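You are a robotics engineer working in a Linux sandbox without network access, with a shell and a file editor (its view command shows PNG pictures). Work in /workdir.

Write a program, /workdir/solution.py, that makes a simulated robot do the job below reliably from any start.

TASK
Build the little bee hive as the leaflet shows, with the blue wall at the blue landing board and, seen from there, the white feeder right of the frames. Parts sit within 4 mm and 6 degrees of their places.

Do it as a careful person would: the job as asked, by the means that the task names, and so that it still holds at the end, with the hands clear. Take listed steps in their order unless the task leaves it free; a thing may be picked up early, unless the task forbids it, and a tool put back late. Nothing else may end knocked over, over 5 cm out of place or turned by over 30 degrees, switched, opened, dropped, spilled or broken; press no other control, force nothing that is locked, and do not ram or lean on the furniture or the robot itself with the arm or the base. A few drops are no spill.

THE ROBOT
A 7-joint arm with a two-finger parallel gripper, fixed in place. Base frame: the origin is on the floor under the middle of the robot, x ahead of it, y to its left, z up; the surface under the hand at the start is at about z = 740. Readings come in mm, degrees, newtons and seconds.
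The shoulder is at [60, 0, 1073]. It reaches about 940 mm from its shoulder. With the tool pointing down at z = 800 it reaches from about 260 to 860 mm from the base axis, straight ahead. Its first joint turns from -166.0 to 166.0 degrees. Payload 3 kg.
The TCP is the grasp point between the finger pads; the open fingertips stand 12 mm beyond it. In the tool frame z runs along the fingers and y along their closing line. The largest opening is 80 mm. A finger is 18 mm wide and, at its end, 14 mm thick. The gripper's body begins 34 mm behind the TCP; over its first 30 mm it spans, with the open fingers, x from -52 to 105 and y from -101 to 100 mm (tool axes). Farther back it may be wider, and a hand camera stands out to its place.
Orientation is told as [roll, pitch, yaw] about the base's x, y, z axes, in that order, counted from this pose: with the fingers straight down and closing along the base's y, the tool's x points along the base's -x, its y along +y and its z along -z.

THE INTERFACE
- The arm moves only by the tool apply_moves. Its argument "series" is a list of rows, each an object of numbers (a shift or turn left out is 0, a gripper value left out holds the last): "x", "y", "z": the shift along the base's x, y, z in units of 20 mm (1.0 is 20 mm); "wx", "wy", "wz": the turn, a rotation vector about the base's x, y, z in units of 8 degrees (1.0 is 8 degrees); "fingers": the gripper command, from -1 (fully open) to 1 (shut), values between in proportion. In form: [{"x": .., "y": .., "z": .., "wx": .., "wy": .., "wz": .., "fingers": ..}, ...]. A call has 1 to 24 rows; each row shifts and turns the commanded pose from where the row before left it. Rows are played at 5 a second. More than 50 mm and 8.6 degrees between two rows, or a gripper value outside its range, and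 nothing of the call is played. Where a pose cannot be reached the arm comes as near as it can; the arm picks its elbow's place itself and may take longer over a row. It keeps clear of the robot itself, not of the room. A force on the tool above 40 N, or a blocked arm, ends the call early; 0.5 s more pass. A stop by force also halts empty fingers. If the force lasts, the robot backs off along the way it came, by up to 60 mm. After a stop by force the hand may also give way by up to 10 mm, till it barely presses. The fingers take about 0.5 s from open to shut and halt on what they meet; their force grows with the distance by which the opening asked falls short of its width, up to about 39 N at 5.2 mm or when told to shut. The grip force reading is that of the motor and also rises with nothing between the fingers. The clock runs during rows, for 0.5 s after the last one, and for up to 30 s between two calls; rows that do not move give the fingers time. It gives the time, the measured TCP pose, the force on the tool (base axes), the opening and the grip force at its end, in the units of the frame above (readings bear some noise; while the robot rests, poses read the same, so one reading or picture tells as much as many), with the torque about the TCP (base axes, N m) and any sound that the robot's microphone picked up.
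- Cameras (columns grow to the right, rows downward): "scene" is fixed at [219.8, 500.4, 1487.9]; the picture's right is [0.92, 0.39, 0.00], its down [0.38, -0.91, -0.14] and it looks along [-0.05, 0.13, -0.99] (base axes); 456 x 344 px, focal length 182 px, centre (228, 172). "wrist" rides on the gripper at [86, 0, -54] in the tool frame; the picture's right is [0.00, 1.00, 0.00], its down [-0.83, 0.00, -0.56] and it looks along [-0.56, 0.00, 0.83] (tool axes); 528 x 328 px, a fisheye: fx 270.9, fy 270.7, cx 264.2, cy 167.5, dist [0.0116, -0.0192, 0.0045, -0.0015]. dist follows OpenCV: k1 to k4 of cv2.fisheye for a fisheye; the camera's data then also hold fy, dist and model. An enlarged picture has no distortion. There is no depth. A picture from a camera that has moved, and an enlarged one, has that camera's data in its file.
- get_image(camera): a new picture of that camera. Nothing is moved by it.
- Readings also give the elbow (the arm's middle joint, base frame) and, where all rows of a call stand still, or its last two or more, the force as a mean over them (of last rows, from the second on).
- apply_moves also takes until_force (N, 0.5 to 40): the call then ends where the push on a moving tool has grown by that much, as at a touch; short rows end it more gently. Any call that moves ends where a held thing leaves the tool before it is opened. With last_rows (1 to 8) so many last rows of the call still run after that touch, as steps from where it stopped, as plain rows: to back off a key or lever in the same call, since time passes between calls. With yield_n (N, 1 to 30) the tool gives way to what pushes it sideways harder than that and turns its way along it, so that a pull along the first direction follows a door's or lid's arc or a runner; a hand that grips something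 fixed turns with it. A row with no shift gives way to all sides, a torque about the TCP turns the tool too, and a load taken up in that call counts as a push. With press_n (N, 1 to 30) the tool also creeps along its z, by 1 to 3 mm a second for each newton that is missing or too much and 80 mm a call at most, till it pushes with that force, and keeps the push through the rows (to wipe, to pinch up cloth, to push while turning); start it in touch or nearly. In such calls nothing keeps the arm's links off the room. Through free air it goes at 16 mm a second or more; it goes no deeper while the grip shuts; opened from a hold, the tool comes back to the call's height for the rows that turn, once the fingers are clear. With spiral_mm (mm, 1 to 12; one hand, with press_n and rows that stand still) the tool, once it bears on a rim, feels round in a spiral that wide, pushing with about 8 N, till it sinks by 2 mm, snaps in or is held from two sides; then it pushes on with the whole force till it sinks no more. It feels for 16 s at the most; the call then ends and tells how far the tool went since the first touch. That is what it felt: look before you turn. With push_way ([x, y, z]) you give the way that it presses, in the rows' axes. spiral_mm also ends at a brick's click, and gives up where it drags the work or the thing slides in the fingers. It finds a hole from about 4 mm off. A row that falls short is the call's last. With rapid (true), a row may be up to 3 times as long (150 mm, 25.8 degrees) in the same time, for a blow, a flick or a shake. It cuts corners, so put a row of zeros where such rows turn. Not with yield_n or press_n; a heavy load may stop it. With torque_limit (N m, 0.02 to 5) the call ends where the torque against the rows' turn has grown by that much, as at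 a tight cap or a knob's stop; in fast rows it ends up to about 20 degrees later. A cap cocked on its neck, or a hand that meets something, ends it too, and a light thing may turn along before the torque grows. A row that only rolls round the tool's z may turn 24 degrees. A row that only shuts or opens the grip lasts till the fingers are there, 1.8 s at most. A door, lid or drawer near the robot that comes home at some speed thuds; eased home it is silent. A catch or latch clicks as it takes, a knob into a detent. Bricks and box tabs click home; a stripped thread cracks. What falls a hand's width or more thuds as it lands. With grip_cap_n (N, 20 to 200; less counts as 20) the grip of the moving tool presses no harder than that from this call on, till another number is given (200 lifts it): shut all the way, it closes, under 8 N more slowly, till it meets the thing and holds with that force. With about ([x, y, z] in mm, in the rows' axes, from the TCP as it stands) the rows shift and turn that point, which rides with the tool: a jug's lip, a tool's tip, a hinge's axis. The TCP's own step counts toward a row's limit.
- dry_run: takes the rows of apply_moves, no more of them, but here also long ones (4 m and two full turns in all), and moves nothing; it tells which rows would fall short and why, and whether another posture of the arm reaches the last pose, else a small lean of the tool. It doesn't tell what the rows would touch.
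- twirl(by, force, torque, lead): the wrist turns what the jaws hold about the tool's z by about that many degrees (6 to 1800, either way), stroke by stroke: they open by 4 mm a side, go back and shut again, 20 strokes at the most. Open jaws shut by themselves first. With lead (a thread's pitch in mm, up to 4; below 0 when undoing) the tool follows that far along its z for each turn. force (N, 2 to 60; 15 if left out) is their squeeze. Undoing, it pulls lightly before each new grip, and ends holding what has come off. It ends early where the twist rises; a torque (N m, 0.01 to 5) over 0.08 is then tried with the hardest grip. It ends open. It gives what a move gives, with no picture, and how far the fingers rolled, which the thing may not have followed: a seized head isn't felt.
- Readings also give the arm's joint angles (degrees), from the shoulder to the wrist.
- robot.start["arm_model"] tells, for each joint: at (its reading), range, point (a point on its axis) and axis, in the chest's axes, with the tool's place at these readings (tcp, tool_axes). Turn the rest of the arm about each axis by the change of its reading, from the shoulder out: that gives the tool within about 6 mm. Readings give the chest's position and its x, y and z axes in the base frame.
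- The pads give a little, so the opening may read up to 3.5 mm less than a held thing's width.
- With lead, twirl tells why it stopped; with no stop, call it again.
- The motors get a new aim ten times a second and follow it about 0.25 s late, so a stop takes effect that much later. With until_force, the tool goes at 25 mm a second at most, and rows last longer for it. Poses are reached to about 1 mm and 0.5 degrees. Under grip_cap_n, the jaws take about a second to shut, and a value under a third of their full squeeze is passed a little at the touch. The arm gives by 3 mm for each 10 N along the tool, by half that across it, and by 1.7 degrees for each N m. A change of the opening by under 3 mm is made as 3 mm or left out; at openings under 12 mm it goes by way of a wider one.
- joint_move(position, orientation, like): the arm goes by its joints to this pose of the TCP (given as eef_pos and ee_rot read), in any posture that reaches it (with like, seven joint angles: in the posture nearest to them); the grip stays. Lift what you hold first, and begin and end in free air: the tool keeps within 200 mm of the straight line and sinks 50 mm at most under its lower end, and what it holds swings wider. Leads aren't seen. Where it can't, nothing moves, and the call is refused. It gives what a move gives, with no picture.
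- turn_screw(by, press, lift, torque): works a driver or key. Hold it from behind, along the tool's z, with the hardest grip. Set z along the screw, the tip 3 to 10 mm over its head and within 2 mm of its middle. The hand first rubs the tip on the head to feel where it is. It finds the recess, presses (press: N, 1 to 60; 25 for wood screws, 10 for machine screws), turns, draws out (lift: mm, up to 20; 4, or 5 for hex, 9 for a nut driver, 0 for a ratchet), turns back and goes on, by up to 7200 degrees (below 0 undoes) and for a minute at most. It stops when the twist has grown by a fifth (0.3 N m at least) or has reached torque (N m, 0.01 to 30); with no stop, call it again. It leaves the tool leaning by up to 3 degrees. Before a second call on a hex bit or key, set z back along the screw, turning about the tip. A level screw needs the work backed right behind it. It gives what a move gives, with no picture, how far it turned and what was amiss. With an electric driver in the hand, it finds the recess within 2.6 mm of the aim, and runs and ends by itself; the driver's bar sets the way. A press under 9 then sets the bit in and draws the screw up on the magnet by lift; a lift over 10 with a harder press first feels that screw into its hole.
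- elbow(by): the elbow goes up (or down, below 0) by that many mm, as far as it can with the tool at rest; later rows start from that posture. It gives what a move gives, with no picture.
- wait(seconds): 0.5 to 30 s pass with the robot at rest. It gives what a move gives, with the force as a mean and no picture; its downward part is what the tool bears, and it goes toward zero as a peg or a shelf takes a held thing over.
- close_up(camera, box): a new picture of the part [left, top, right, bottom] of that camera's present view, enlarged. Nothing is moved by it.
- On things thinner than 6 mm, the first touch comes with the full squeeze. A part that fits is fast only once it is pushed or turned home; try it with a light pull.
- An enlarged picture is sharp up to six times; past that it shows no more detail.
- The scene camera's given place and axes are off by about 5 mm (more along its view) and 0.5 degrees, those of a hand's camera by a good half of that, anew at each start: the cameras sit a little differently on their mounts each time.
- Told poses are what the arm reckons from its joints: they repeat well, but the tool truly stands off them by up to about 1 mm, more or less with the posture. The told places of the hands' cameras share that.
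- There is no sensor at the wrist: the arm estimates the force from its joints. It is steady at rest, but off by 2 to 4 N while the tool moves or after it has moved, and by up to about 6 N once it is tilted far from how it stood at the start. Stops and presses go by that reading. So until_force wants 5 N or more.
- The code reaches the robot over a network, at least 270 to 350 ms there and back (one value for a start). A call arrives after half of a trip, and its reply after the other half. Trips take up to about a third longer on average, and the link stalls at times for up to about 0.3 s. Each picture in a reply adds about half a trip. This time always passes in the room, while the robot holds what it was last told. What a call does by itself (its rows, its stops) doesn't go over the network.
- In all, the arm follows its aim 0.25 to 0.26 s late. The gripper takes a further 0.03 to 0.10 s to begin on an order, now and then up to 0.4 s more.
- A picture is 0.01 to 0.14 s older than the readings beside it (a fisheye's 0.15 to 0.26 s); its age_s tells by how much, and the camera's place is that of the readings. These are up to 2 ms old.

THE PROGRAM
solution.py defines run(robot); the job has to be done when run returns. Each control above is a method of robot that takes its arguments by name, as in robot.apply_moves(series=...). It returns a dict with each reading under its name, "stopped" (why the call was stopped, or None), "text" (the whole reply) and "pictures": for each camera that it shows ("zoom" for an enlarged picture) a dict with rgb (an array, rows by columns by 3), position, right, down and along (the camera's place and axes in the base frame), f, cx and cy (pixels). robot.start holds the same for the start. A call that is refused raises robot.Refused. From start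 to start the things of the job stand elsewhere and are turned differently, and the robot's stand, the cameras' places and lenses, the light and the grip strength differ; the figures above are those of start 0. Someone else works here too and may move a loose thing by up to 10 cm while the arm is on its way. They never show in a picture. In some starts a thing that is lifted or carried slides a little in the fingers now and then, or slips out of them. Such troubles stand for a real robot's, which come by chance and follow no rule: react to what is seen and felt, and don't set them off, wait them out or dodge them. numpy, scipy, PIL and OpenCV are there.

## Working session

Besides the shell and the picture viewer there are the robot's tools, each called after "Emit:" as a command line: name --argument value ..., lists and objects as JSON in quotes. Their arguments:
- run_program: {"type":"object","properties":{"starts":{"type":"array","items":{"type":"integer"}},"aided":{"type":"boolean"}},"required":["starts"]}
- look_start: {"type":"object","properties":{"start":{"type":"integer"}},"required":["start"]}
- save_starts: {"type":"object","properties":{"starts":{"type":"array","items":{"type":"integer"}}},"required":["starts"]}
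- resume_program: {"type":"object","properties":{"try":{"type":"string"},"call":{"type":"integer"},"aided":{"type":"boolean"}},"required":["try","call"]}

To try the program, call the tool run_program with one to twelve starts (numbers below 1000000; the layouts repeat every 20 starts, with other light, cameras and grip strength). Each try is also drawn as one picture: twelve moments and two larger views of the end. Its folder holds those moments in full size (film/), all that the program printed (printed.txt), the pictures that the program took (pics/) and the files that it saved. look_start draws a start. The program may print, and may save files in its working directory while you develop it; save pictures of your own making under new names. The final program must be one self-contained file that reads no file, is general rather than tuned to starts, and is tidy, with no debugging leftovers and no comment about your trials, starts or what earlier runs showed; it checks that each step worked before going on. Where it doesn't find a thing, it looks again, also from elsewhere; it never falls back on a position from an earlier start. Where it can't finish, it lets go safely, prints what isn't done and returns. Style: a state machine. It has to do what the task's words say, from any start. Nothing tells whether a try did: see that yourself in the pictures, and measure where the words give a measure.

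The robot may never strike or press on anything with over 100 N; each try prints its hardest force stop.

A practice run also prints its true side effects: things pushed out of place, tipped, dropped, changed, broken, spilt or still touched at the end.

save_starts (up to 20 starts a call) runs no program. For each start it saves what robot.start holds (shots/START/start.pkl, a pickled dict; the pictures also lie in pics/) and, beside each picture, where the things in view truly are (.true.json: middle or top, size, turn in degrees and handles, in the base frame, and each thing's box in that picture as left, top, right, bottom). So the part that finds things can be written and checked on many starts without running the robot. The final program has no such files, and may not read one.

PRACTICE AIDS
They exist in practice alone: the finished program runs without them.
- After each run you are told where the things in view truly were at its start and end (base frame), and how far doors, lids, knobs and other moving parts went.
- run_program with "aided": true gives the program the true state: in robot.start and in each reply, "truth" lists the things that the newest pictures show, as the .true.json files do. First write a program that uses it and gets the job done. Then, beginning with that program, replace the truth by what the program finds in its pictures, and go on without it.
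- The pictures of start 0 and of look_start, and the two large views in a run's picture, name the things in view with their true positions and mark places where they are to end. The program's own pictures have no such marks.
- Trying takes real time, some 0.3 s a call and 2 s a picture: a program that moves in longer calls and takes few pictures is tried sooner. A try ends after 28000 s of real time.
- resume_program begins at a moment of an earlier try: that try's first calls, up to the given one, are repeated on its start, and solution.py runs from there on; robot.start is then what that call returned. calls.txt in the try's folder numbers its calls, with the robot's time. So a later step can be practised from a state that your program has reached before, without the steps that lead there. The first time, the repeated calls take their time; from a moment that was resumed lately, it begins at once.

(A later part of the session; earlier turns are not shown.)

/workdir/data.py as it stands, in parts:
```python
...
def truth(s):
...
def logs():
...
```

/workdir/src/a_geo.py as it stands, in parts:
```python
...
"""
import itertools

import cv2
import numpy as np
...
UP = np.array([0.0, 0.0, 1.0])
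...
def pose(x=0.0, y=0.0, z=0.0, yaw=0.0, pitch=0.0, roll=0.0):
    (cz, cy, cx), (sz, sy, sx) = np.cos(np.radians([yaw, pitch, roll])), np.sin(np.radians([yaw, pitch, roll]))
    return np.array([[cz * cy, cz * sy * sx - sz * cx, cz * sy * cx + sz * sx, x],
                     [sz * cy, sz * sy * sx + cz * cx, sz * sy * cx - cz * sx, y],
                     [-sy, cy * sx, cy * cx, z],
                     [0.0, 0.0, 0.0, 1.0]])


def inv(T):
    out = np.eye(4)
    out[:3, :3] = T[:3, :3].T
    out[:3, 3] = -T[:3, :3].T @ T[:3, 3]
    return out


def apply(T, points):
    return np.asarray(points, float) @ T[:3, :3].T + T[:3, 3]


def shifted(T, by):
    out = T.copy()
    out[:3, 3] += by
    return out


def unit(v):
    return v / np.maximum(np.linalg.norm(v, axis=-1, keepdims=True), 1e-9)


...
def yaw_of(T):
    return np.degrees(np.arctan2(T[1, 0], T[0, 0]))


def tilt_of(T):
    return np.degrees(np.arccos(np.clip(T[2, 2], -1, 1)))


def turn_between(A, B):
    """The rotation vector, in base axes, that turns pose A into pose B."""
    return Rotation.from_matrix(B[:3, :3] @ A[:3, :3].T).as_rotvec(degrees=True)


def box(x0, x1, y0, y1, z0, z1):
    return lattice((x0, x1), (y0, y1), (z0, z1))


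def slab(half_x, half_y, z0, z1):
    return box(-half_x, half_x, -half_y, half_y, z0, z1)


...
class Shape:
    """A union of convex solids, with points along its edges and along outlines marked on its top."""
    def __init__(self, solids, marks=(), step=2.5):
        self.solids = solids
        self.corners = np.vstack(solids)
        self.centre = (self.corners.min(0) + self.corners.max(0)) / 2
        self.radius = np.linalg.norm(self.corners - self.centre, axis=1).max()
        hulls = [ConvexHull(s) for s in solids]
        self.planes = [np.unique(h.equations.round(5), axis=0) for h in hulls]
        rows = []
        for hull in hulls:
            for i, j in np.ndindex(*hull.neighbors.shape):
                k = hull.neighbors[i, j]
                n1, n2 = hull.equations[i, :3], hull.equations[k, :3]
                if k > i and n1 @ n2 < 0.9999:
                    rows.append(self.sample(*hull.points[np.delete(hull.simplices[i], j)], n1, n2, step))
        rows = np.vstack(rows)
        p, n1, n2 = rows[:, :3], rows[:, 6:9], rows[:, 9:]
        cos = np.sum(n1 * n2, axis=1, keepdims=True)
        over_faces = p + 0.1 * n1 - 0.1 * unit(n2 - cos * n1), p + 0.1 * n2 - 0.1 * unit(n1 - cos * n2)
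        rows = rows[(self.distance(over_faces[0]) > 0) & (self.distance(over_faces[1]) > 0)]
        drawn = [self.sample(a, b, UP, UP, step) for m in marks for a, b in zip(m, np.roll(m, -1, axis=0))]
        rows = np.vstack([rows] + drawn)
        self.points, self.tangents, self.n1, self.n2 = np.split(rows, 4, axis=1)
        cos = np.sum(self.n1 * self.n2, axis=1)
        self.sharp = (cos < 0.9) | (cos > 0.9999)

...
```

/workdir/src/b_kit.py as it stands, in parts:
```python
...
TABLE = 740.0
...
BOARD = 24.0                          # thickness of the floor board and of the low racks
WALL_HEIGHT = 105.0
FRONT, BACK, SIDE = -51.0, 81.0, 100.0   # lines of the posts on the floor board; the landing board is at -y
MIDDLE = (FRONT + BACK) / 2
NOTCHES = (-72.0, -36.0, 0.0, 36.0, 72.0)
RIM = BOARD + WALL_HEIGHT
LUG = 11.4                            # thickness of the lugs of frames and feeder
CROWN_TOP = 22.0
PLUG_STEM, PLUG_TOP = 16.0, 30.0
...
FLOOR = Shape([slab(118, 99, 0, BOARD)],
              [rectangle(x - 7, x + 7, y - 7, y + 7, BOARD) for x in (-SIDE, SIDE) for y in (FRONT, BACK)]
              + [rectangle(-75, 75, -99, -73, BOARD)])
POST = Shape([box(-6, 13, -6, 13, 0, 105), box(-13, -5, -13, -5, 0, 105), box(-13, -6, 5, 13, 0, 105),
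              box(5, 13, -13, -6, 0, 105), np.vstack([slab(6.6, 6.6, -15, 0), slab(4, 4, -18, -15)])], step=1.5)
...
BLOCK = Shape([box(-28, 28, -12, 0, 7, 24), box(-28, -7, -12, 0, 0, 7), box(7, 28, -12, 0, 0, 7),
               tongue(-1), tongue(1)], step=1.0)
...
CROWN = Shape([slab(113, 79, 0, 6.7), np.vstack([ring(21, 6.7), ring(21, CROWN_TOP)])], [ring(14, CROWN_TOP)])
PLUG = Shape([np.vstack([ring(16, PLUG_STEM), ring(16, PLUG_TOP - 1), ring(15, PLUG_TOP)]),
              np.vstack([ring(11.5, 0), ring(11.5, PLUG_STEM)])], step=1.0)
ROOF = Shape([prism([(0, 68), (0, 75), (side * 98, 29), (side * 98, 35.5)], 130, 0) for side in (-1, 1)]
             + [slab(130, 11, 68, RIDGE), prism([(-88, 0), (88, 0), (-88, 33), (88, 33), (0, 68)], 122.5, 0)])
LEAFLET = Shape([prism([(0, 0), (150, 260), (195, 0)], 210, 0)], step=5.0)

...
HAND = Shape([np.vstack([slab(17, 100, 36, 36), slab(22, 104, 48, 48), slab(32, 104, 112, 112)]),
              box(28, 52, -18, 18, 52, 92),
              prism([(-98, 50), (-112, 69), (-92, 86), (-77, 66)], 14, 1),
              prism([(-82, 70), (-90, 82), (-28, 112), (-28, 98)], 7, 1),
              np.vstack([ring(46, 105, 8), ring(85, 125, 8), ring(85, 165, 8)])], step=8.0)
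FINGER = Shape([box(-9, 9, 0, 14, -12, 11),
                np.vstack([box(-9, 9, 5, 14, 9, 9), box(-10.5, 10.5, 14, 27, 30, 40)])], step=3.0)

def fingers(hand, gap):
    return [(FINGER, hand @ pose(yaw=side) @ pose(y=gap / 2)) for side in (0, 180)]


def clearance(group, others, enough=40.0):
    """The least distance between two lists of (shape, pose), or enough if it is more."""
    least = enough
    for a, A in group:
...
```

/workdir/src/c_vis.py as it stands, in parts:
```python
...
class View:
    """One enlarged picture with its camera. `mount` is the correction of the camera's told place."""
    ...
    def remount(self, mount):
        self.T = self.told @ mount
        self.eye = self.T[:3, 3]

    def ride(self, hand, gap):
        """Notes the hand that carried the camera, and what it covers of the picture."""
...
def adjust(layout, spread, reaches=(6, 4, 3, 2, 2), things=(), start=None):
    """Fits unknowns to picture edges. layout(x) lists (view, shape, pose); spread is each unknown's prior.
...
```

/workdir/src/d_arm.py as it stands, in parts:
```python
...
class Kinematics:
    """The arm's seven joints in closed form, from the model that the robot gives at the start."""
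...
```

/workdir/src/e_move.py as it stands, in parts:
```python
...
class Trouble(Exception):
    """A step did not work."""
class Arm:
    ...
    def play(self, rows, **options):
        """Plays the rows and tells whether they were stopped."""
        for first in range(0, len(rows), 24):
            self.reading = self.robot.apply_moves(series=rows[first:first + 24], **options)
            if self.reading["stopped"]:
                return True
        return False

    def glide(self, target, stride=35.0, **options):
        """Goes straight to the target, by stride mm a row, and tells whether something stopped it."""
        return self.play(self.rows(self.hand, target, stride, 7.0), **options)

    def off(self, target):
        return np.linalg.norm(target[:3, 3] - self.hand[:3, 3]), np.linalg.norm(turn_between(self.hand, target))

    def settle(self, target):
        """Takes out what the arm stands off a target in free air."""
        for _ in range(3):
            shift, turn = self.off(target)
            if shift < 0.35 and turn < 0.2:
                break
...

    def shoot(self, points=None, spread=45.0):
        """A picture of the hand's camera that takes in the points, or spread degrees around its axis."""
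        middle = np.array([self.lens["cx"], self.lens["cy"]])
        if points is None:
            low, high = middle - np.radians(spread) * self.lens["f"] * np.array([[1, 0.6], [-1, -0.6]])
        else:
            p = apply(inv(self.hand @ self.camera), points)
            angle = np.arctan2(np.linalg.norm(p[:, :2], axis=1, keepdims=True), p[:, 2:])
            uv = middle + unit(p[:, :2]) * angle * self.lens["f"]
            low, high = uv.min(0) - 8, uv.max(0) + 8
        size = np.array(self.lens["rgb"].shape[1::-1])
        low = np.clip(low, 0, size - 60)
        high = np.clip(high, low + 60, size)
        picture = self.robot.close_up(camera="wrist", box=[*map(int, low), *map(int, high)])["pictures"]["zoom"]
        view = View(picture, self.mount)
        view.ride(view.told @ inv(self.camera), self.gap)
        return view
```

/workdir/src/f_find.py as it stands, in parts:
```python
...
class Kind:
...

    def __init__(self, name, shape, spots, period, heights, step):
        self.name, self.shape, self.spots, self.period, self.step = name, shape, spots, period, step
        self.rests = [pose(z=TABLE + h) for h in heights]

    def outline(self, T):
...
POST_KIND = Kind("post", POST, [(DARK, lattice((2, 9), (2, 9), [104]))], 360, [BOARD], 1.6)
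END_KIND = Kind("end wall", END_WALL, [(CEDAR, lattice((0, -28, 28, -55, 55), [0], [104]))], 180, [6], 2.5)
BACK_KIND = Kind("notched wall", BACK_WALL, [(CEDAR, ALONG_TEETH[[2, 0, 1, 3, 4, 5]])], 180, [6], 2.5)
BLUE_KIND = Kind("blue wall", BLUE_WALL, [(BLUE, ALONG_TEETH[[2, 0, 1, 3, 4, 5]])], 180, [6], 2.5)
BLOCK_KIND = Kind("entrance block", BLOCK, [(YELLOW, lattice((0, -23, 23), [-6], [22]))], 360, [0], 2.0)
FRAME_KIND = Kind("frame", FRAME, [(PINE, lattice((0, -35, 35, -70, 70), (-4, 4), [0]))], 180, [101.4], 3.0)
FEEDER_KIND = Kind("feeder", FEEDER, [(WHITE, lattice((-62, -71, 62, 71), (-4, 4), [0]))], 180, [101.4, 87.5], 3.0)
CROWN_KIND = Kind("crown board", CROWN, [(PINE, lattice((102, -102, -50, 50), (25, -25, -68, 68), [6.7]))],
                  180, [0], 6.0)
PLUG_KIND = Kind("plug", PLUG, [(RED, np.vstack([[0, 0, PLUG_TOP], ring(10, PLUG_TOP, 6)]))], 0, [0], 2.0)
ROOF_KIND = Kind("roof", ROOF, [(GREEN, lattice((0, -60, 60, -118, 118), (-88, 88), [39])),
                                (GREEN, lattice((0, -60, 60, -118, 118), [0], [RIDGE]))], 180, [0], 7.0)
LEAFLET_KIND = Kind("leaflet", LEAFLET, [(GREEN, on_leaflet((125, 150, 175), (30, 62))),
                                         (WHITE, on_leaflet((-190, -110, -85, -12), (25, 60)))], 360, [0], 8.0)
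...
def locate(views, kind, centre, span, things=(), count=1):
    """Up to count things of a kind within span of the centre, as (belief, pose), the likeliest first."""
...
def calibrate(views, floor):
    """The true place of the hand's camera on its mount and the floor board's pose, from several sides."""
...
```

```bash
cd /workdir && python3 - <<'EOF'
s=open('src/a_geo.py').read()
s=s.replace("        self.solids = solids\n","        self.solids, self.marks = solids, marks\n")
s=s.replace("import itertools\n","import itertools\nfrom collections import namedtuple\n")
s+='''

def merged(things):
    """One shape out of a list of (shape, pose)."""
    return Shape([apply(T, s) for shape, T in things for s in shape.solids],
                 [apply(T, m) for shape, T in things for m in shape.marks])


def heights(things):
    """The lowest and the highest z of a list of (shape, pose)."""
    z = np.concatenate([apply(T, shape.corners)[:, 2] for shape, T in things])
    return z.min(), z.max()


def between(A, B, share):
    T = shifted(A, share * (B[:3, 3] - A[:3, 3]))
    T[:3, :3] = Rotation.from_rotvec(share * turn_between(A, B), degrees=True).as_matrix() @ A[:3, :3]
    return T
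'''
open('src/a_geo.py','w').write(s)
s=open('src/b_kit.py').read()
s=s.replace('''def fingers(hand, gap):
    return [(FINGER, hand @ pose(yaw=side) @ pose(y=gap / 2)) for side in (0, 180)]
''','''def fingers(hand, gap):
    return [(FINGER, hand @ pose(yaw=side) @ pose(y=gap / 2)) for side in (0, 180)]


def gripper(hand, gap):
    return [(HAND, hand), *fingers(hand, gap)]
''').replace("LEAFLET = Shape","TABLE_TOP = Shape([slab(2000, 2000, -50, 0)], step=2000), pose(z=TABLE)\nLEAFLET = Shape")
open('src/b_kit.py','w').write(s)
s=open('src/e_move.py').read()
a=s.index('    def shoot')
s=s[:a]+'''    def shoot(self, points=None):
        """A picture of the hand's camera: a wide one, or one that just takes in the points."""
        middle, size = np.array([self.lens["cx"], self.lens["cy"]]), np.array(self.lens["rgb"].shape[1::-1])
        low, high = middle - self.lens["f"] * np.array([[0.72, 0.44], [-0.72, -0.44]])
        if points is not None:
            p = apply(inv(self.hand @ self.camera), points)
            angle = np.arctan2(np.linalg.norm(p[:, :2], axis=1, keepdims=True), p[:, 2:])
            uv = middle + unit(p[:, :2]) * angle * self.lens["f"]
            low = np.clip(uv.min(0) - 15, 0, size - 90)
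            high = np.clip(uv.max(0) + 15, low + 90, size)
        picture = self.robot.close_up(camera="wrist", box=[*map(int, low), *map(int, high)])["pictures"]["zoom"]
        view = View(picture, self.mount)
        view.ride(view.told @ inv(self.camera), self.gap)
        return view
'''
s=s.replace('''        return self.play(self.rows(self.hand, target, stride, 7.0), **options)
''','''        return self.play(self.rows(self.hand, target, stride, 7.0), **options)

    def follow(self, path, stride=35.0):
        """Goes through free air along a list of poses."""
        rows = [row for a, b in zip([self.hand] + path, path) for row in self.rows(a, b, stride, 7.0)]
        if self.play(rows + [{"x": 0.0}]):
            raise Trouble(f"the arm was stopped: {self.reading['stopped']}")
        if self.off(path[-1])[0] > 12:
            raise Trouble("the arm fell short")
''')
open('src/e_move.py','w').write(s)
s=open('src/f_find.py').read()
s=s.replace('''    def __init__(self, name, shape, spots, period, heights, step):
        self.name, self.shape, self.spots, self.period, self.step = name, shape, spots, period, step
        self.rests = [pose(z=TABLE + h) for h in heights]
''','''    def __init__(self, name, shape, spots, period, levels, step):
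        self.name, self.shape, self.spots, self.period, self.step = name, shape, spots, period, step
        self.rests = [pose(z=TABLE + level) for level in levels]
''')
s+='''

def slipped(grip, x):
    """A held thing's pose in the hand, shifted by x[:3] and turned by x[3:] about the TCP."""
    return pose(*x) @ grip


def fit_in_hand(view, kind, held, reaches=(8, 5, 3, 2)):
    """The pose of a held thing in the hand's frame, from one near to it, and the share of its edges found."""
    spread = [3, 0.5, 3, 0.3 if kind not in (CROWN_KIND,) else 3, 3, 0.3]
    x, share, _ = adjust(lambda x: [(view, kind.shape, view.hand @ slipped(held, x))], spread, reaches)
    return slipped(held, x), share
'''
open('src/f_find.py','w').write(s)
EOF
cat > src/g_plan.py <<'EOF'


# ---------------------------------------------------------------- the leaflet's steps, and ways to do them

# A grip is the hand's pose in the part's frame. A step's seats are poses on the floor board, and the
# part goes in along `way` by `depth`.
Grip = namedtuple("Grip", "cost hand width")
Step = namedtuple("Step", "kind grips seats depth way", defaults=[-UP])
Route = namedtuple("Route", "cost path joints")
Plan = namedtuple("Plan", "cost grip opening pick seat drop place")


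def grips(shape, width, places, yaws, pitches):
    """Grips at (cost, x, y, z) places in which the hand's body is clear of the part, the best first."""
    every = [Grip(cost + abs(pitch) / 25, pose(x, y, z, yaw, pitch), width)
             for (cost, x, y, z), yaw, pitch in itertools.product(places, yaws, pitches)]
    return sorted((g for g in every if clearance([(HAND, g.hand)], [(shape, np.eye(4))], 5) > 3), key=lambda g: g.cost)


def both_ways(x, y, z, yaw):
    return [pose(x, y, z, yaw), pose(x, y, z, yaw + 180)]


def leaflet_steps():
    leans, halves, quarters = (0, 15, -15), (0, 180), (0, 90, 180, 270)

    def wall(kind, z, seats):
        places = [(abs(x) / 25 + up / 8, x, 0, z + up) for x in (0, -30, 30) for up in (0, 5)]
        return Step(kind, grips(kind.shape, 9, places, halves, leans + (30, 40, 50)), seats, WALL_HEIGHT)

    def hanging(kind, width, x):
        places = [(0, 0, 0, -6), (1, 0, 0, 3.5)]
        return Step(kind, grips(kind.shape, width, places, halves, leans), both_ways(x, MIDDLE, RIM - 0.6, 90), 92)

    post = grips(POST, 26, [(0, 0, 0, 92)], quarters, leans)
    corners = [(-SIDE, BACK, 90), (SIDE, BACK, 0), (SIDE, FRONT, 270), (-SIDE, FRONT, 180)]
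    return [
        *(Step(POST_KIND, post, [pose(x, y, BOARD, yaw)], 18) for x, y, yaw in corners),
        wall(BACK_KIND, 86, both_ways(0, BACK, BOARD, 0)),
        *(wall(END_KIND, 94, both_ways(x, MIDDLE, BOARD, 90)) for x in (-SIDE, SIDE)),
        wall(BLUE_KIND, 86, both_ways(0, FRONT, BOARD, 0)),
        Step(BLOCK_KIND, grips(BLOCK, 56, [(0, 0, -16.5, 18)], [-90], (36, 42, 48)),
             [pose(0, FRONT - 4.5, BOARD)], 11, np.array([0.0, 1.0, 0.0])),
        *(hanging(FRAME_KIND, 20, x) for x in NOTCHES[:4]),
        hanging(FEEDER_KIND, 26, NOTCHES[4]),
        Step(CROWN_KIND, grips(CROWN, 42, [(0, 0, 0, 21.5)], range(0, 360, 30), (0, -10, -20)),
             both_ways(0, MIDDLE, RIM, 0), 0),
        Step(PLUG_KIND, grips(PLUG, 32, [(0, 0, 0, 30)], range(0, 360, 30), leans),
             [pose(0, MIDDLE, RIM + CROWN_TOP - PLUG_STEM, yaw) for yaw in quarters], PLUG_STEM),
        Step(ROOF_KIND, grips(ROOF, 22, [(abs(x) / 12, x, 0, 85.5) for x in (0, -20, 20, -40, 40)], halves,
                              (0, 10, -10, 20, -20, 30, -30)), both_ways(0, MIDDLE, ROOF_SEAT, 0), 25),
    ]


ROOF_SEAT = RIM - 12
BLOCK_ASIDE = (grips(BLOCK, 56, [(0, 0, -4, 16)], (90, -90), (0, 15, -15, 30))
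               + grips(BLOCK, 12, [(1, 0, -6, 26)], (0, 180), (0, 15, -15, 30)))


def racks(found):
    """The racks, as (shape, pose), from the parts that stand in them."""
    def racked(*kinds):
        return [T for kind, T in found if kind in kinds and abs(T[2, 3] - kind.rests[0][2, 3]) < 3 and tilt_of(T) < 5]

    out = []
    for poses, half_x, half_y in ((racked(POST_KIND), 21, 21), (racked(END_KIND, BACK_KIND, BLUE_KIND), 47, 26)):
        if poses:
            corners = np.vstack([apply(T, slab(half_x, half_y, 0, 1)) for T in poses])[:, :2]
            corners = np.vstack([np.insert(corners, 2, z, axis=1) for z in (TABLE, TABLE + BOARD)])
            out.append((Shape([corners], step=8.0), np.eye(4)))
    hanging = racked(FRAME_KIND, FEEDER_KIND)
    if hanging:
        across = [apply(inv(hanging[0]), T[:3, 3])[1] for T in hanging]
        spares = range(1 + (len(hanging) < 5))
        boards = [end + side * (26.5 + 47 * spare) for end, side in ((min(across), -1), (max(across), 1)) for spare in spares]
        solids = [box(-68, 68, y - 5.5, y + 5.5, -101, -LUG) for y in boards]
        solids += [box(57 * side, 68 * side, min(boards), max(boards), -25, -LUG) for side in (-1, 1)]
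        out.append((Shape(solids, step=5.0), hanging[0]))
    return out


class Planner:
    """Chooses grips and straight ways among the things on the table."""

    def __init__(self, kinematics, things, skyline):
        self.kinematics, self.things, self.skyline = kinematics, [TABLE_TOP, *things], skyline

    def room(self, hand, gap, load=()):
        return clearance([*gripper(hand, gap), *((shape, hand @ T) for shape, T in load)], self.things, 12.0)

    def fits(self, hand, gap, margin):
        """Whether the fingers have this margin at a pose, and the hand's body a wider one."""
        return (clearance(fingers(hand, gap), self.things, 5.0) >= margin
                and clearance([(HAND, hand)], self.things, 10.0) >= 6)

    def route(self, start, gap, load):
        """A way from the poses in start straight up, and on to where the hand and its load can travel."""
        hand = start[-1]
        rise = self.skyline - heights([*gripper(hand, gap), *((shape, hand @ T) for shape, T in load)])[0]
        outward = (hand[:3, 3] - self.kinematics.shoulder) * [1, 1, 0]
        radius = np.linalg.norm(outward)
        top = shifted(hand, (np.clip(radius, 370, 660) / radius - 1) * outward + max(rise + 60, 90) * UP)
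        for lift in (max(rise + 15, 60), 90, 45):
            clear = shifted(hand, lift * UP)
            path = [*start, between(hand, clear, 0.33), between(hand, clear, 0.67), clear, between(clear, top, 0.5), top]
            cost, joints = self.kinematics.follow(path)
            if cost < 7 and all(self.room(between(clear, top, k), gap, load) >= 10 for k in np.linspace(0, 1, 6)):
                return Route(cost, [*start, clear, top], joints[-1])
        return None

    def place(self, step, grip, held, seat):
        """How far above its seat a held part has to be let go, and the route there."""
        hand = seat @ inv(held)
        drop = next((h for h in np.arange(0, 22 if step.kind in (FRAME_KIND, FEEDER_KIND) else 1)
                     if self.fits(shifted(hand, h * UP), grip.width, 0.8)), None)
        if drop is None:
            return None, None
        start = [shifted(hand, drop * UP)]
        if step.way[2] == 0:
            start.append(shifted(hand, -50 * seat[:3, :3] @ step.way + 12 * UP))
        return drop, self.route(start, grip.width, [(step.kind.shape, held)])

    def plan(self, step, T, seats, banned=()):
        """The easiest way to take the part at pose T and bring it to one of the seats, or None."""
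        best = None
        for grip in step.grips:
            if best and best.cost <= grip.cost + 0.15:
                break
            hand, held = T @ grip.hand, inv(grip.hand)
            opening = next((grip.width + spare for spare in (18, 10) if self.fits(hand, grip.width + spare, 1.5)), None)
            pick = opening and not any(grip is g for g in banned) and self.route([hand], opening, [(step.kind.shape, held)])
            for seat in seats if pick else ():
                drop, place = self.place(step, grip, held, seat)
                if place:
                    cost = grip.cost + pick.cost + place.cost + drop / 4 + (opening < grip.width + 18)
                    if not best or cost < best.cost:
                        best = Plan(cost, grip, opening, pick, seat, drop, place)
        return best
EOF
cat > t11.py <<'EOF'
from data import *
import time
from multiprocessing import Pool
KN=dict(post=POST_KIND,end=END_KIND,back=BACK_KIND,blue=BLUE_KIND,frame=FRAME_KIND,feeder=FEEDER_KIND,block=BLOCK_KIND,crown=CROWN_KIND)
extra=pickle.load(open('extra.pkl','rb'))
def job(s):
    tr=truth(s); st=pickle.load(open(f'shots/{s}/start.pkl','rb')); K=Kinematics(st); H=tr['floor'][0]
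    loose=[(KN[k],T) for k in KN for T in tr[k]]; ex=extra.get(s,{}); fix=racks(loose)
    if 'leaflet' in ex: fix.append((LEAFLET,ex['leaflet']))
    loose+=[(k,ex[n]) for n,k in (('roof',ROOF_KIND),('plug',PLUG_KIND)) if n in ex]
    built=[(FLOOR,H)]; out=[f'{s}:']; t=time.time()
    for step in leaflet_steps():
        c=[l for l in loose if l[0] is step.kind]
        if not c: continue
        res=[]
        for l in c:
            others=[(k.shape,T) for k,T in loose if T is not l[1]]+built
            P=Planner(K,others+fix,heights(others)[1]); p=P.plan(step,l[1],[H@S for S in step.seats]); res.append((p.cost if p else 99,p,l))
            if p and p.cost<3.5: break
        _,p,l=min(res,key=lambda r:r[0]); loose=[m for m in loose if m[1] is not l[1]]; built.append((step.kind.shape,H@step.seats[0]))
        n=step.kind.name[:5]
        if not p: out.append(n+':NONE')
        elif p.cost>0.8: out.append(f"{n}:{p.cost:.1f}(x{p.grip.hand[0,3]:.0f} p{np.degrees(-np.arcsin(p.grip.hand[2,0])):.0f} {p.pick.cost:.1f}/{p.place.cost:.1f}{' d%d'%p.drop if p.drop else ''})")
    return ' '.join(out)+f' {time.time()-t:.0f}s'
with Pool(2) as p:
    for o in p.imap(job,range(20)): print(o,flush=True)
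EOF
cat > t12.py <<'EOF'
from data import *
from multiprocessing import Pool
def job(a):
    s,V,tr=a; M,F,share=calibrate(V[1:],tr['floor'][0]); out={}; things=[(FLOOR,F)]
    for v in V: v.remount(M)
    for n,k in (('leaflet',LEAFLET_KIND),('roof',ROOF_KIND),('plug',PLUG_KIND)):
        r=locate(V[1:],k,F[:3,3],600,things)
        if r: out[n]=r[0][1]; things.append((k.shape,r[0][1])); print(s,n,round(r[0][0],2),r[0][1][:2,3].round(),round(yaw_of(r[0][1])),end=' | ')
    print(flush=True)
    return s%20,out
with Pool(2) as p: pickle.dump(dict(p.map(job,list(logs()))),open('extra.pkl','wb'))
EOF
export OMP_NUM_THREADS=1 OPENBLAS_NUM_THREADS=1; python3 t12.py; time python3 t11.py
```

```text
0 leaflet 0.33 [229. 803.] 6 | 0 plug 0.76 [409. 396.] 0 | 
4 leaflet 0.52 [ 712. -274.] -95 | 4 roof 0.21 [ 580. -691.] 81 | 4 plug 0.77 [ 294. -402.] 0 | 
1 leaflet 0.38 [ 724. -292.] -91 | 1 roof 0.14 [ 586. -606.] 111 | 1 plug 0.73 [ 326. -134.] 0 | 
5 leaflet 0.16 [540. 744.] -96 | 5 plug 0.76 [452. 281.] 0 | 
3 leaflet 0.47 [ 718. -242.] -87 | 3 roof 0.09 [ 616. -642.] 112 | 3 plug 0.82 [ 291. -455.] 0 | 
8 leaflet 0.32 [ 678. -258.] -85 | 8 roof 0.05 [ 547. -650.] 74 | 8 plug 0.76 [ 258. -386.] 0 | 
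9 leaflet 0.47 [ 712. -252.] -93 | 9 roof 0.84 [ 537. -635.] 89 | 9 plug 0.77 [ 278. -350.] 0 | 
27 leaflet 0.48 [754. 566.] -45 | 27 roof 0.14 [844. 312.] 51 | 27 plug 0.75 [456. 205.] 0 | 
30 leaflet 0.26 [900. 623.] -165 | 30 plug 0.83 [504. 319.] 0 | 
22 leaflet 0.52 [238. 816.] 0 | 22 roof 0.33 [625. 702.] 0 | 22 plug 0.79 [475. 345.] 0 | 
31 leaflet 0.46 [833. 400.] -46 | 31 roof 0.8 [954.  87.] 130 | 31 plug 0.76 [506.  80.] 0 | 
26 leaflet 0.32 [681. 639.] -45 | 26 roof 0.68 [835. 313.] 42 | 26 plug 0.74 [441. 212.] 0 | 
32 leaflet 0.57 [422. 862.] 1 | 32 roof 0.82 [611. 702.] 5 | 32 plug 0.79 [441. 399.] 0 | 
35 leaflet 0.45 [ 732. -380.] -90 | 35 roof 0.79 [ 608. -693.] 87 | 35 plug 0.75 [ 277. -325.] 0 | 
33 leaflet 0.47 [ 721. -381.] -91 | 33 roof 0.78 [ 559. -737.] 85 | 33 plug 0.72 [ 290. -413.] 0 | 
36 leaflet 0.46 [274. 776.] -1 | 36 roof 0.77 [643. 665.] 176 | 36 plug 0.64 [249. 363.] 0 | 
37 leaflet 0.42 [694. 507.] -44 | 37 roof 0.1 [892. 160.] 111 | 37 plug 0.75 [511.  83.] 0 | 
34 leaflet 0.23 [303. 774.] 8 | 34 roof 0.57 [637. 681.] 91 | 34 plug 0.76 [446. 632.] 0 | 
39 leaflet 0.45 [240. 740.] 11 | 39 roof 0.85 [609. 593.] 2 | 39 plug 0.73 [412. 298.] 0 | 
0: post:1.1(x0 p15 0.0/0.4) entra:2.6(x0 p36 0.1/0.1) frame:4.5(x0 p0 0.0/1.0 d10) frame:1.0(x0 p0 0.0/0.0) frame:1.0(x0 p0 0.0/0.0) feede:3.5(x0 p0 0.0/0.0 d10) 8s
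1: notch:2.0(x0 p15 1.4/0.0) end w:4.2(x30 p40 0.8/0.0) end w:6.2(x30 p40 2.8/0.0) entra:4.9(x0 p36 2.0/1.5) frame:3.7(x0 p0 0.0/0.2 d10) frame:1.8(x0 p0 0.2/0.6) frame:1.7(x0 p-15 0.0/0.1) feede:5.3(x0 p0 1.5/0.4 d10) plug:3.4(x0 p0 3.4/0.0) 21s
2: post:0.8(x0 p-15 0.1/0.2) entra:NONE frame:3.5(x0 p0 0.0/0.0 d10) frame:1.0(x0 p0 0.0/0.0) feede:3.5(x0 p0 0.0/0.0 d10) roof:NONE 9s
3: notch:1.4(x0 p15 0.8/0.0) end w:2.5(x0 p30 1.3/0.0) end w:4.3(x30 p40 0.9/0.0) blue :0.9(x0 p15 0.1/0.1) entra:NONE frame:3.6(x0 p0 0.0/0.1 d10) frame:1.3(x0 p0 0.1/0.2) frame:1.7(x0 p15 0.0/0.0) feede:4.5(x0 p0 0.9/0.0 d10) roof:1.1(x0 p20 0.2/0.0) 19s
4: notch:1.1(x0 p0 1.1/0.0) end w:2.7(x0 p30 1.5/0.0) end w:1.5(x0 p30 0.3/0.0) entra:NONE frame:4.0(x0 p0 0.0/0.5 d10) frame:1.1(x0 p0 0.1/0.0) frame:1.6(x0 p15 0.0/0.0) feede:3.8(x0 p0 0.3/0.0 d10) roof:3.2(x20 p30 0.3/0.0) 13s
5: end w:1.3(x0 p15 0.7/0.0) blue :0.8(x0 p15 0.1/0.1) entra:5.2(x0 p48 1.9/1.4) frame:4.0(x0 p0 0.0/0.5 d10) frame:1.0(x0 p0 0.0/0.0) feede:3.5(x0 p0 0.0/0.0 d10) 9s
6: entra:4.6(x0 p36 1.1/2.1) frame:3.5(x0 p0 0.0/0.0 d10) frame:2.0(x0 p0 0.0/0.0) frame:NONE feede:3.5(x0 p0 0.0/0.0 d10) roof:1.0(x0 p-20 0.1/0.1) 7s
7: entra:4.8(x0 p36 1.3/2.1) frame:3.5(x0 p0 0.0/0.0 d10) frame:1.0(x0 p0 0.0/0.0) frame:1.0(x0 p0 0.0/0.0) feede:3.5(x0 p0 0.0/0.0 d10) roof:1.1(x0 p-20 0.2/0.0) 9s
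8: notch:1.4(x0 p15 0.8/0.0) end w:2.5(x0 p30 1.2/0.0) end w:4.3(x30 p40 0.9/0.0) entra:4.8(x0 p36 1.9/1.5) frame:3.6(x0 p0 0.0/0.1 d10) frame:1.2(x0 p0 0.1/0.1) frame:1.7(x0 p15 0.0/0.0) feede:4.5(x0 p0 1.0/0.0 d10) plug:0.9(x0 p0 0.0/0.9) roof:0.9(x0 p20 0.1/0.0) 20s
9: notch:1.5(x0 p15 0.8/0.1) end w:2.5(x0 p30 1.3/0.0) end w:4.3(x30 p40 0.9/0.0) entra:NONE frame:3.5(x0 p0 0.0/0.0 d10) frame:1.6(x0 p0 0.1/0.5) frame:1.8(x0 p-15 0.0/0.1) feede:4.9(x0 p0 1.0/0.4 d10) plug:1.6(x0 p0 0.1/1.5) 20s
10: end w:1.3(x0 p15 0.7/0.0) entra:3.1(x0 p42 0.0/1.4) frame:4.3(x0 p0 0.0/0.8 d10) frame:1.0(x0 p0 0.0/0.0) feede:3.5(x0 p0 0.0/0.0 d10) crown:NONE 8s
11: entra:NONE frame:3.5(x0 p0 0.0/0.0 d10) frame:1.0(x0 p0 0.0/0.0) frame:1.0(x0 p0 0.0/0.0) feede:3.5(x0 p0 0.0/0.0 d10) roof:NONE 8s
12: entra:3.9(x0 p36 1.3/1.1) frame:3.5(x0 p0 0.0/0.0 d10) frame:1.0(x0 p0 0.0/0.0) feede:3.5(x0 p0 0.0/0.0 d10) roof:NONE 9s
13: end w:1.4(x0 p30 0.2/0.0) end w:1.0(x0 p15 0.4/0.0) entra:NONE frame:3.6(x0 p0 0.1/0.0 d10) frame:1.0(x0 p0 0.0/0.0) feede:3.5(x0 p0 0.0/0.0 d10) roof:4.9(x40 p30 0.3/0.0) 10s
14: blue :0.8(x0 p15 0.2/0.0) entra:NONE frame:3.5(x0 p0 0.0/0.0 d10) frame:1.0(x0 p0 0.0/0.0) frame:1.0(x0 p0 0.0/0.0) feede:3.5(x0 p0 0.0/0.0 d10) plug:NONE roof:5.1(x-40 p-30 0.5/0.1) 7s
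15: notch:1.1(x0 p15 0.5/0.0) end w:2.7(x0 p30 1.5/0.0) end w:1.5(x0 p30 0.3/0.0) entra:NONE frame:4.3(x0 p0 0.0/0.7 d10) frame:1.1(x0 p0 0.1/0.0) frame:1.9(x0 p0 0.9/0.0) feede:3.5(x0 p0 0.0/0.0 d10) roof:4.8(x40 p30 0.3/0.0) 14s
16: entra:NONE frame:3.5(x0 p0 0.0/0.0 d10) frame:1.0(x0 p0 0.0/0.0) feede:3.5(x0 p0 0.0/0.0 d10) roof:NONE 7s
17: blue :0.8(x0 p15 0.1/0.2) entra:NONE frame:3.5(x0 p0 0.0/0.0 d10) feede:3.5(x0 p0 0.0/0.0 d10) roof:NONE 6s
18: entra:3.4(x0 p42 0.3/1.4) frame:3.5(x0 p0 0.0/0.0 d10) frame:1.0(x0 p0 0.0/0.0) feede:3.5(x0 p0 0.0/0.0 d10) 8s
19: end w:1.3(x0 p0 1.2/0.1) entra:NONE frame:3.6(x0 p0 0.0/0.1 d10) frame:1.9(x0 p0 0.0/0.9) frame:1.0(x0 p0 0.0/0.0) feede:3.5(x0 p0 0.0/0.0 d10) 9s
real	1m51.488s
user	3m36.808s
sys	0m0.279s
```

```bash
cd /workdir && ls && wc -l src/* && cat src/a_geo.py src/b_kit.py
```

```text
data.py
dev.py
e1.py
e2.py
e3.py
e4.py
extra.pkl
kin.py
mont.py
old_d_arm.py
pics
runs
shots
show.py
solution.py
src
start0
survey.py
survey.txt
survey2.py
t1.py
t10.py
t11.py
t12.py
t2.py
t3.py
t4.py
t5.py
t6.py
t7.py
t8.py
t9.py
tools.py
  157 src/a_geo.py
   84 src/b_kit.py
  185 src/c_vis.py
   94 src/d_arm.py
  107 src/e_move.py
  187 src/f_find.py
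  138 src/g_plan.py
  952 total
"""Builds the little bee hive: posts, walls, entrance block, frames, feeder, crown board, plug, roof.

Lengths are in mm, angles in degrees, poses are 4 x 4 matrices in the robot's base frame.
"""
import itertools
from collections import namedtuple

import cv2
import numpy as np
from scipy.spatial import ConvexHull
from scipy.spatial.transform import Rotation

UP = np.array([0.0, 0.0, 1.0])


# ---------------------------------------------------------------- poses and solids

def pose(x=0.0, y=0.0, z=0.0, yaw=0.0, pitch=0.0, roll=0.0):
    (cz, cy, cx), (sz, sy, sx) = np.cos(np.radians([yaw, pitch, roll])), np.sin(np.radians([yaw, pitch, roll]))
    return np.array([[cz * cy, cz * sy * sx - sz * cx, cz * sy * cx + sz * sx, x],
                     [sz * cy, sz * sy * sx + cz * cx, sz * sy * cx - cz * sx, y],
                     [-sy, cy * sx, cy * cx, z],
                     [0.0, 0.0, 0.0, 1.0]])


def inv(T):
    out = np.eye(4)
    out[:3, :3] = T[:3, :3].T
    out[:3, 3] = -T[:3, :3].T @ T[:3, 3]
    return out


def apply(T, points):
    return np.asarray(points, float) @ T[:3, :3].T + T[:3, 3]


def shifted(T, by):
    out = T.copy()
    out[:3, 3] += by
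    return out


def unit(v):
    return v / np.maximum(np.linalg.norm(v, axis=-1, keepdims=True), 1e-9)


def wrap(angle, period=360.0):
    return (angle + period / 2) % period - period / 2


def yaw_of(T):
    return np.degrees(np.arctan2(T[1, 0], T[0, 0]))


def tilt_of(T):
    return np.degrees(np.arccos(np.clip(T[2, 2], -1, 1)))


def turn_between(A, B):
    """The rotation vector, in base axes, that turns pose A into pose B."""
    return Rotation.from_matrix(B[:3, :3] @ A[:3, :3].T).as_rotvec(degrees=True)


def box(x0, x1, y0, y1, z0, z1):
    return lattice((x0, x1), (y0, y1), (z0, z1))


def slab(half_x, half_y, z0, z1):
    return box(-half_x, half_x, -half_y, half_y, z0, z1)


def ring(radius, z, sides=32):
    a = np.arange(sides) * 2 * np.pi / sides
    return np.c_[radius * np.cos(a), radius * np.sin(a), np.full(sides, float(z))]


def lattice(xs, ys, zs):
    return np.array(list(itertools.product(xs, ys, zs)), float)


def rectangle(x0, x1, y0, y1, z):
    return np.array([[x0, y0, z], [x1, y0, z], [x1, y1, z], [x0, y1, z]], float)


class Shape:
    """A union of convex solids, with points along its edges and along outlines marked on its top."""

    def __init__(self, solids, marks=(), step=2.5):
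        self.solids, self.marks = solids, marks
        self.corners = np.vstack(solids)
        self.centre = (self.corners.min(0) + self.corners.max(0)) / 2
        self.radius = np.linalg.norm(self.corners - self.centre, axis=1).max()
        hulls = [ConvexHull(s) for s in solids]
        self.planes = [np.unique(h.equations.round(5), axis=0) for h in hulls]
        rows = []
        for hull in hulls:
            for i, j in np.ndindex(*hull.neighbors.shape):
                k = hull.neighbors[i, j]
                n1, n2 = hull.equations[i, :3], hull.equations[k, :3]
                if k > i and n1 @ n2 < 0.9999:
                    rows.append(self.sample(*hull.points[np.delete(hull.simplices[i], j)], n1, n2, step))
        rows = np.vstack(rows)
        p, n1, n2 = rows[:, :3], rows[:, 6:9], rows[:, 9:]
        cos = np.sum(n1 * n2, axis=1, keepdims=True)
        over_faces = p + 0.1 * n1 - 0.1 * unit(n2 - cos * n1), p + 0.1 * n2 - 0.1 * unit(n1 - cos * n2)
        rows = rows[(self.distance(over_faces[0]) > 0) & (self.distance(over_faces[1]) > 0)]
        drawn = [self.sample(a, b, UP, UP, step) for m in marks for a, b in zip(m, np.roll(m, -1, axis=0))]
        rows = np.vstack([rows] + drawn)
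        self.points, self.tangents, self.n1, self.n2 = np.split(rows, 4, axis=1)
        cos = np.sum(self.n1 * self.n2, axis=1)
        self.sharp = (cos < 0.9) | (cos > 0.9999)

    @staticmethod
    def sample(a, b, n1, n2, step):
        n = max(1, int(round(np.linalg.norm(b - a) / step)))
        along = a + np.outer((np.arange(n) + 0.5) / n, b - a)
        return np.hstack([along, np.tile(np.r_[unit(b - a), n1, n2], (n, 1))])

    def distance(self, points):
        """A lower bound of the distance from the shape, below 0 inside it."""
        return np.min([(points @ p[:, :3].T + p[:, 3]).max(1) for p in self.planes], axis=0)

    def gap_to(self, points, enough):
        near = np.all((points > self.corners.min(0) - enough) & (points < self.corners.max(0) + enough), axis=1)
        return self.distance(points[near]).min() if near.any() else enough

    def hides(self, eye, points):
        """Which points cannot be seen from the eye, all in the shape's own frame."""
        rays = points - eye
        limit = 1 - 0.3 / np.linalg.norm(rays, axis=1)
        hidden = np.zeros(len(points), bool)
        for p in self.planes:
            slope = rays @ p[:, :3].T
            slope[np.abs(slope) < 1e-9] = 1e-9
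            at = -(p[:, :3] @ eye + p[:, 3] + 0.03) / slope
            enter = np.where(slope < 0, at, 0).max(1)
            leave = np.where(slope > 0, at, np.inf).min(1)
            hidden |= (enter < leave) & (enter < limit)
        return hidden


def merged(things):
    """One shape out of a list of (shape, pose)."""
    return Shape([apply(T, s) for shape, T in things for s in shape.solids],
                 [apply(T, m) for shape, T in things for m in shape.marks])


def heights(things):
    """The lowest and the highest z of a list of (shape, pose)."""
    z = np.concatenate([apply(T, shape.corners)[:, 2] for shape, T in things])
    return z.min(), z.max()


def between(A, B, share):
    T = shifted(A, share * (B[:3, 3] - A[:3, 3]))
    T[:3, :3] = Rotation.from_rotvec(share * turn_between(A, B), degrees=True).as_matrix() @ A[:3, :3]
    return T


# ---------------------------------------------------------------- the kit and the hand

TABLE = 740.0
PIXEL_CENTRE = 0.5
BOARD = 24.0                          # thickness of the floor board and of the low racks
WALL_HEIGHT = 105.0
FRONT, BACK, SIDE = -51.0, 81.0, 100.0   # lines of the posts on the floor board; the landing board is at -y
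MIDDLE = (FRONT + BACK) / 2
NOTCHES = (-72.0, -36.0, 0.0, 36.0, 72.0)
RIM = BOARD + WALL_HEIGHT
LUG = 11.4                            # thickness of the lugs of frames and feeder
CROWN_TOP = 22.0
PLUG_STEM, PLUG_TOP = 16.0, 30.0
RIDGE = 89.0


def prism(outline, half, axis):
    """A convex outline, drawn out by half to both sides along x (axis 0) or y (axis 1)."""
    return np.array([np.insert(np.array(p, float), axis, side) for p in outline for side in (-half, half)])


def notched_wall(entrance):
    def tooth(a, b):
        return prism([(a, 93), (b, 93), (a, 101), (b, 101), (a + 3 * (a > -93), 105), (b - 3 * (b < 93), 105)], 4.5, 1)

    ends = [-93.5] + [x + side for x in NOTCHES for side in (-10.5, 10.5)] + [93.5]
    feet = [box(-93.5, -23.5, -4.5, 4.5, 0, 13), box(23.5, 93.5, -4.5, 4.5, 0, 13)] if entrance else []
    return Shape([slab(93.5, 4.5, 13 * entrance, 93), *feet, *(tooth(a, b) for a, b in zip(ends[::2], ends[1::2]))])


def tongue(side):
    return np.vstack([box(7 * side, 23 * side, 0, 8, 0, 12), box(7 * side, 20.8 * side, 8, 11, 0, 9.8)])


FLOOR = Shape([slab(118, 99, 0, BOARD)],
              [rectangle(x - 7, x + 7, y - 7, y + 7, BOARD) for x in (-SIDE, SIDE) for y in (FRONT, BACK)]
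              + [rectangle(-75, 75, -99, -73, BOARD)])
POST = Shape([box(-6, 13, -6, 13, 0, 105), box(-13, -5, -13, -5, 0, 105), box(-13, -6, 5, 13, 0, 105),
              box(5, 13, -13, -6, 0, 105), np.vstack([slab(6.6, 6.6, -15, 0), slab(4, 4, -18, -15)])], step=1.5)
END_WALL = Shape([slab(59.5, 4.5, 0, WALL_HEIGHT)], step=1.5)
BACK_WALL = notched_wall(False)
BLUE_WALL = notched_wall(True)
BLOCK = Shape([box(-28, 28, -12, 0, 7, 24), box(-28, -7, -12, 0, 0, 7), box(7, 28, -12, 0, 0, 7),
               tongue(-1), tongue(1)], step=1.0)
FRAME = Shape([slab(76, 10, -LUG, 0), slab(55, 7, -92, -LUG)], step=1.5)
FEEDER = Shape([slab(55, 13, -87.5, 0), slab(76, 10, -LUG, 0)], [rectangle(-52.5, 52.5, -10.5, 10.5, 0)], step=1.5)
CROWN = Shape([slab(113, 79, 0, 6.7), np.vstack([ring(21, 6.7), ring(21, CROWN_TOP)])], [ring(14, CROWN_TOP)])
PLUG = Shape([np.vstack([ring(16, PLUG_STEM), ring(16, PLUG_TOP - 1), ring(15, PLUG_TOP)]),
              np.vstack([ring(11.5, 0), ring(11.5, PLUG_STEM)])], step=1.0)
ROOF = Shape([prism([(0, 68), (0, 75), (side * 98, 29), (side * 98, 35.5)], 130, 0) for side in (-1, 1)]
             + [slab(130, 11, 68, RIDGE), prism([(-88, 0), (88, 0), (-88, 33), (88, 33), (0, 68)], 122.5, 0)])
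TABLE_TOP = Shape([slab(2000, 2000, -50, 0)], step=2000), pose(z=TABLE)
LEAFLET = Shape([prism([(0, 0), (150, 260), (195, 0)], 210, 0)], step=5.0)

# The hand's frame has its origin at the TCP, z back along the fingers, y along their closing line
# and x away from the camera, so that its roll, pitch and yaw are those of the readings.
HAND = Shape([np.vstack([slab(17, 100, 36, 36), slab(22, 104, 48, 48), slab(32, 104, 112, 112)]),
              box(28, 52, -18, 18, 52, 92),
              prism([(-98, 50), (-112, 69), (-92, 86), (-77, 66)], 14, 1),
              prism([(-82, 70), (-90, 82), (-28, 112), (-28, 98)], 7, 1),
              np.vstack([ring(46, 105, 8), ring(85, 125, 8), ring(85, 165, 8)])], step=8.0)
FINGER = Shape([box(-9, 9, 0, 14, -12, 11),
                np.vstack([box(-9, 9, 5, 14, 9, 9), box(-10.5, 10.5, 14, 27, 30, 40)])], step=3.0)


def fingers(hand, gap):
    return [(FINGER, hand @ pose(yaw=side) @ pose(y=gap / 2)) for side in (0, 180)]


def gripper(hand, gap):
    return [(HAND, hand), *fingers(hand, gap)]


def clearance(group, others, enough=40.0):
    """The least distance between two lists of (shape, pose), or enough if it is more."""
    least = enough
    for a, A in group:
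        for b, B in others:
            T = inv(B) @ A
            if np.linalg.norm(apply(T, a.centre) - b.centre) - a.radius - b.radius < least:
                least = min(least, b.gap_to(apply(T, a.points), least), a.gap_to(apply(inv(T), b.points), least))
    return least
```

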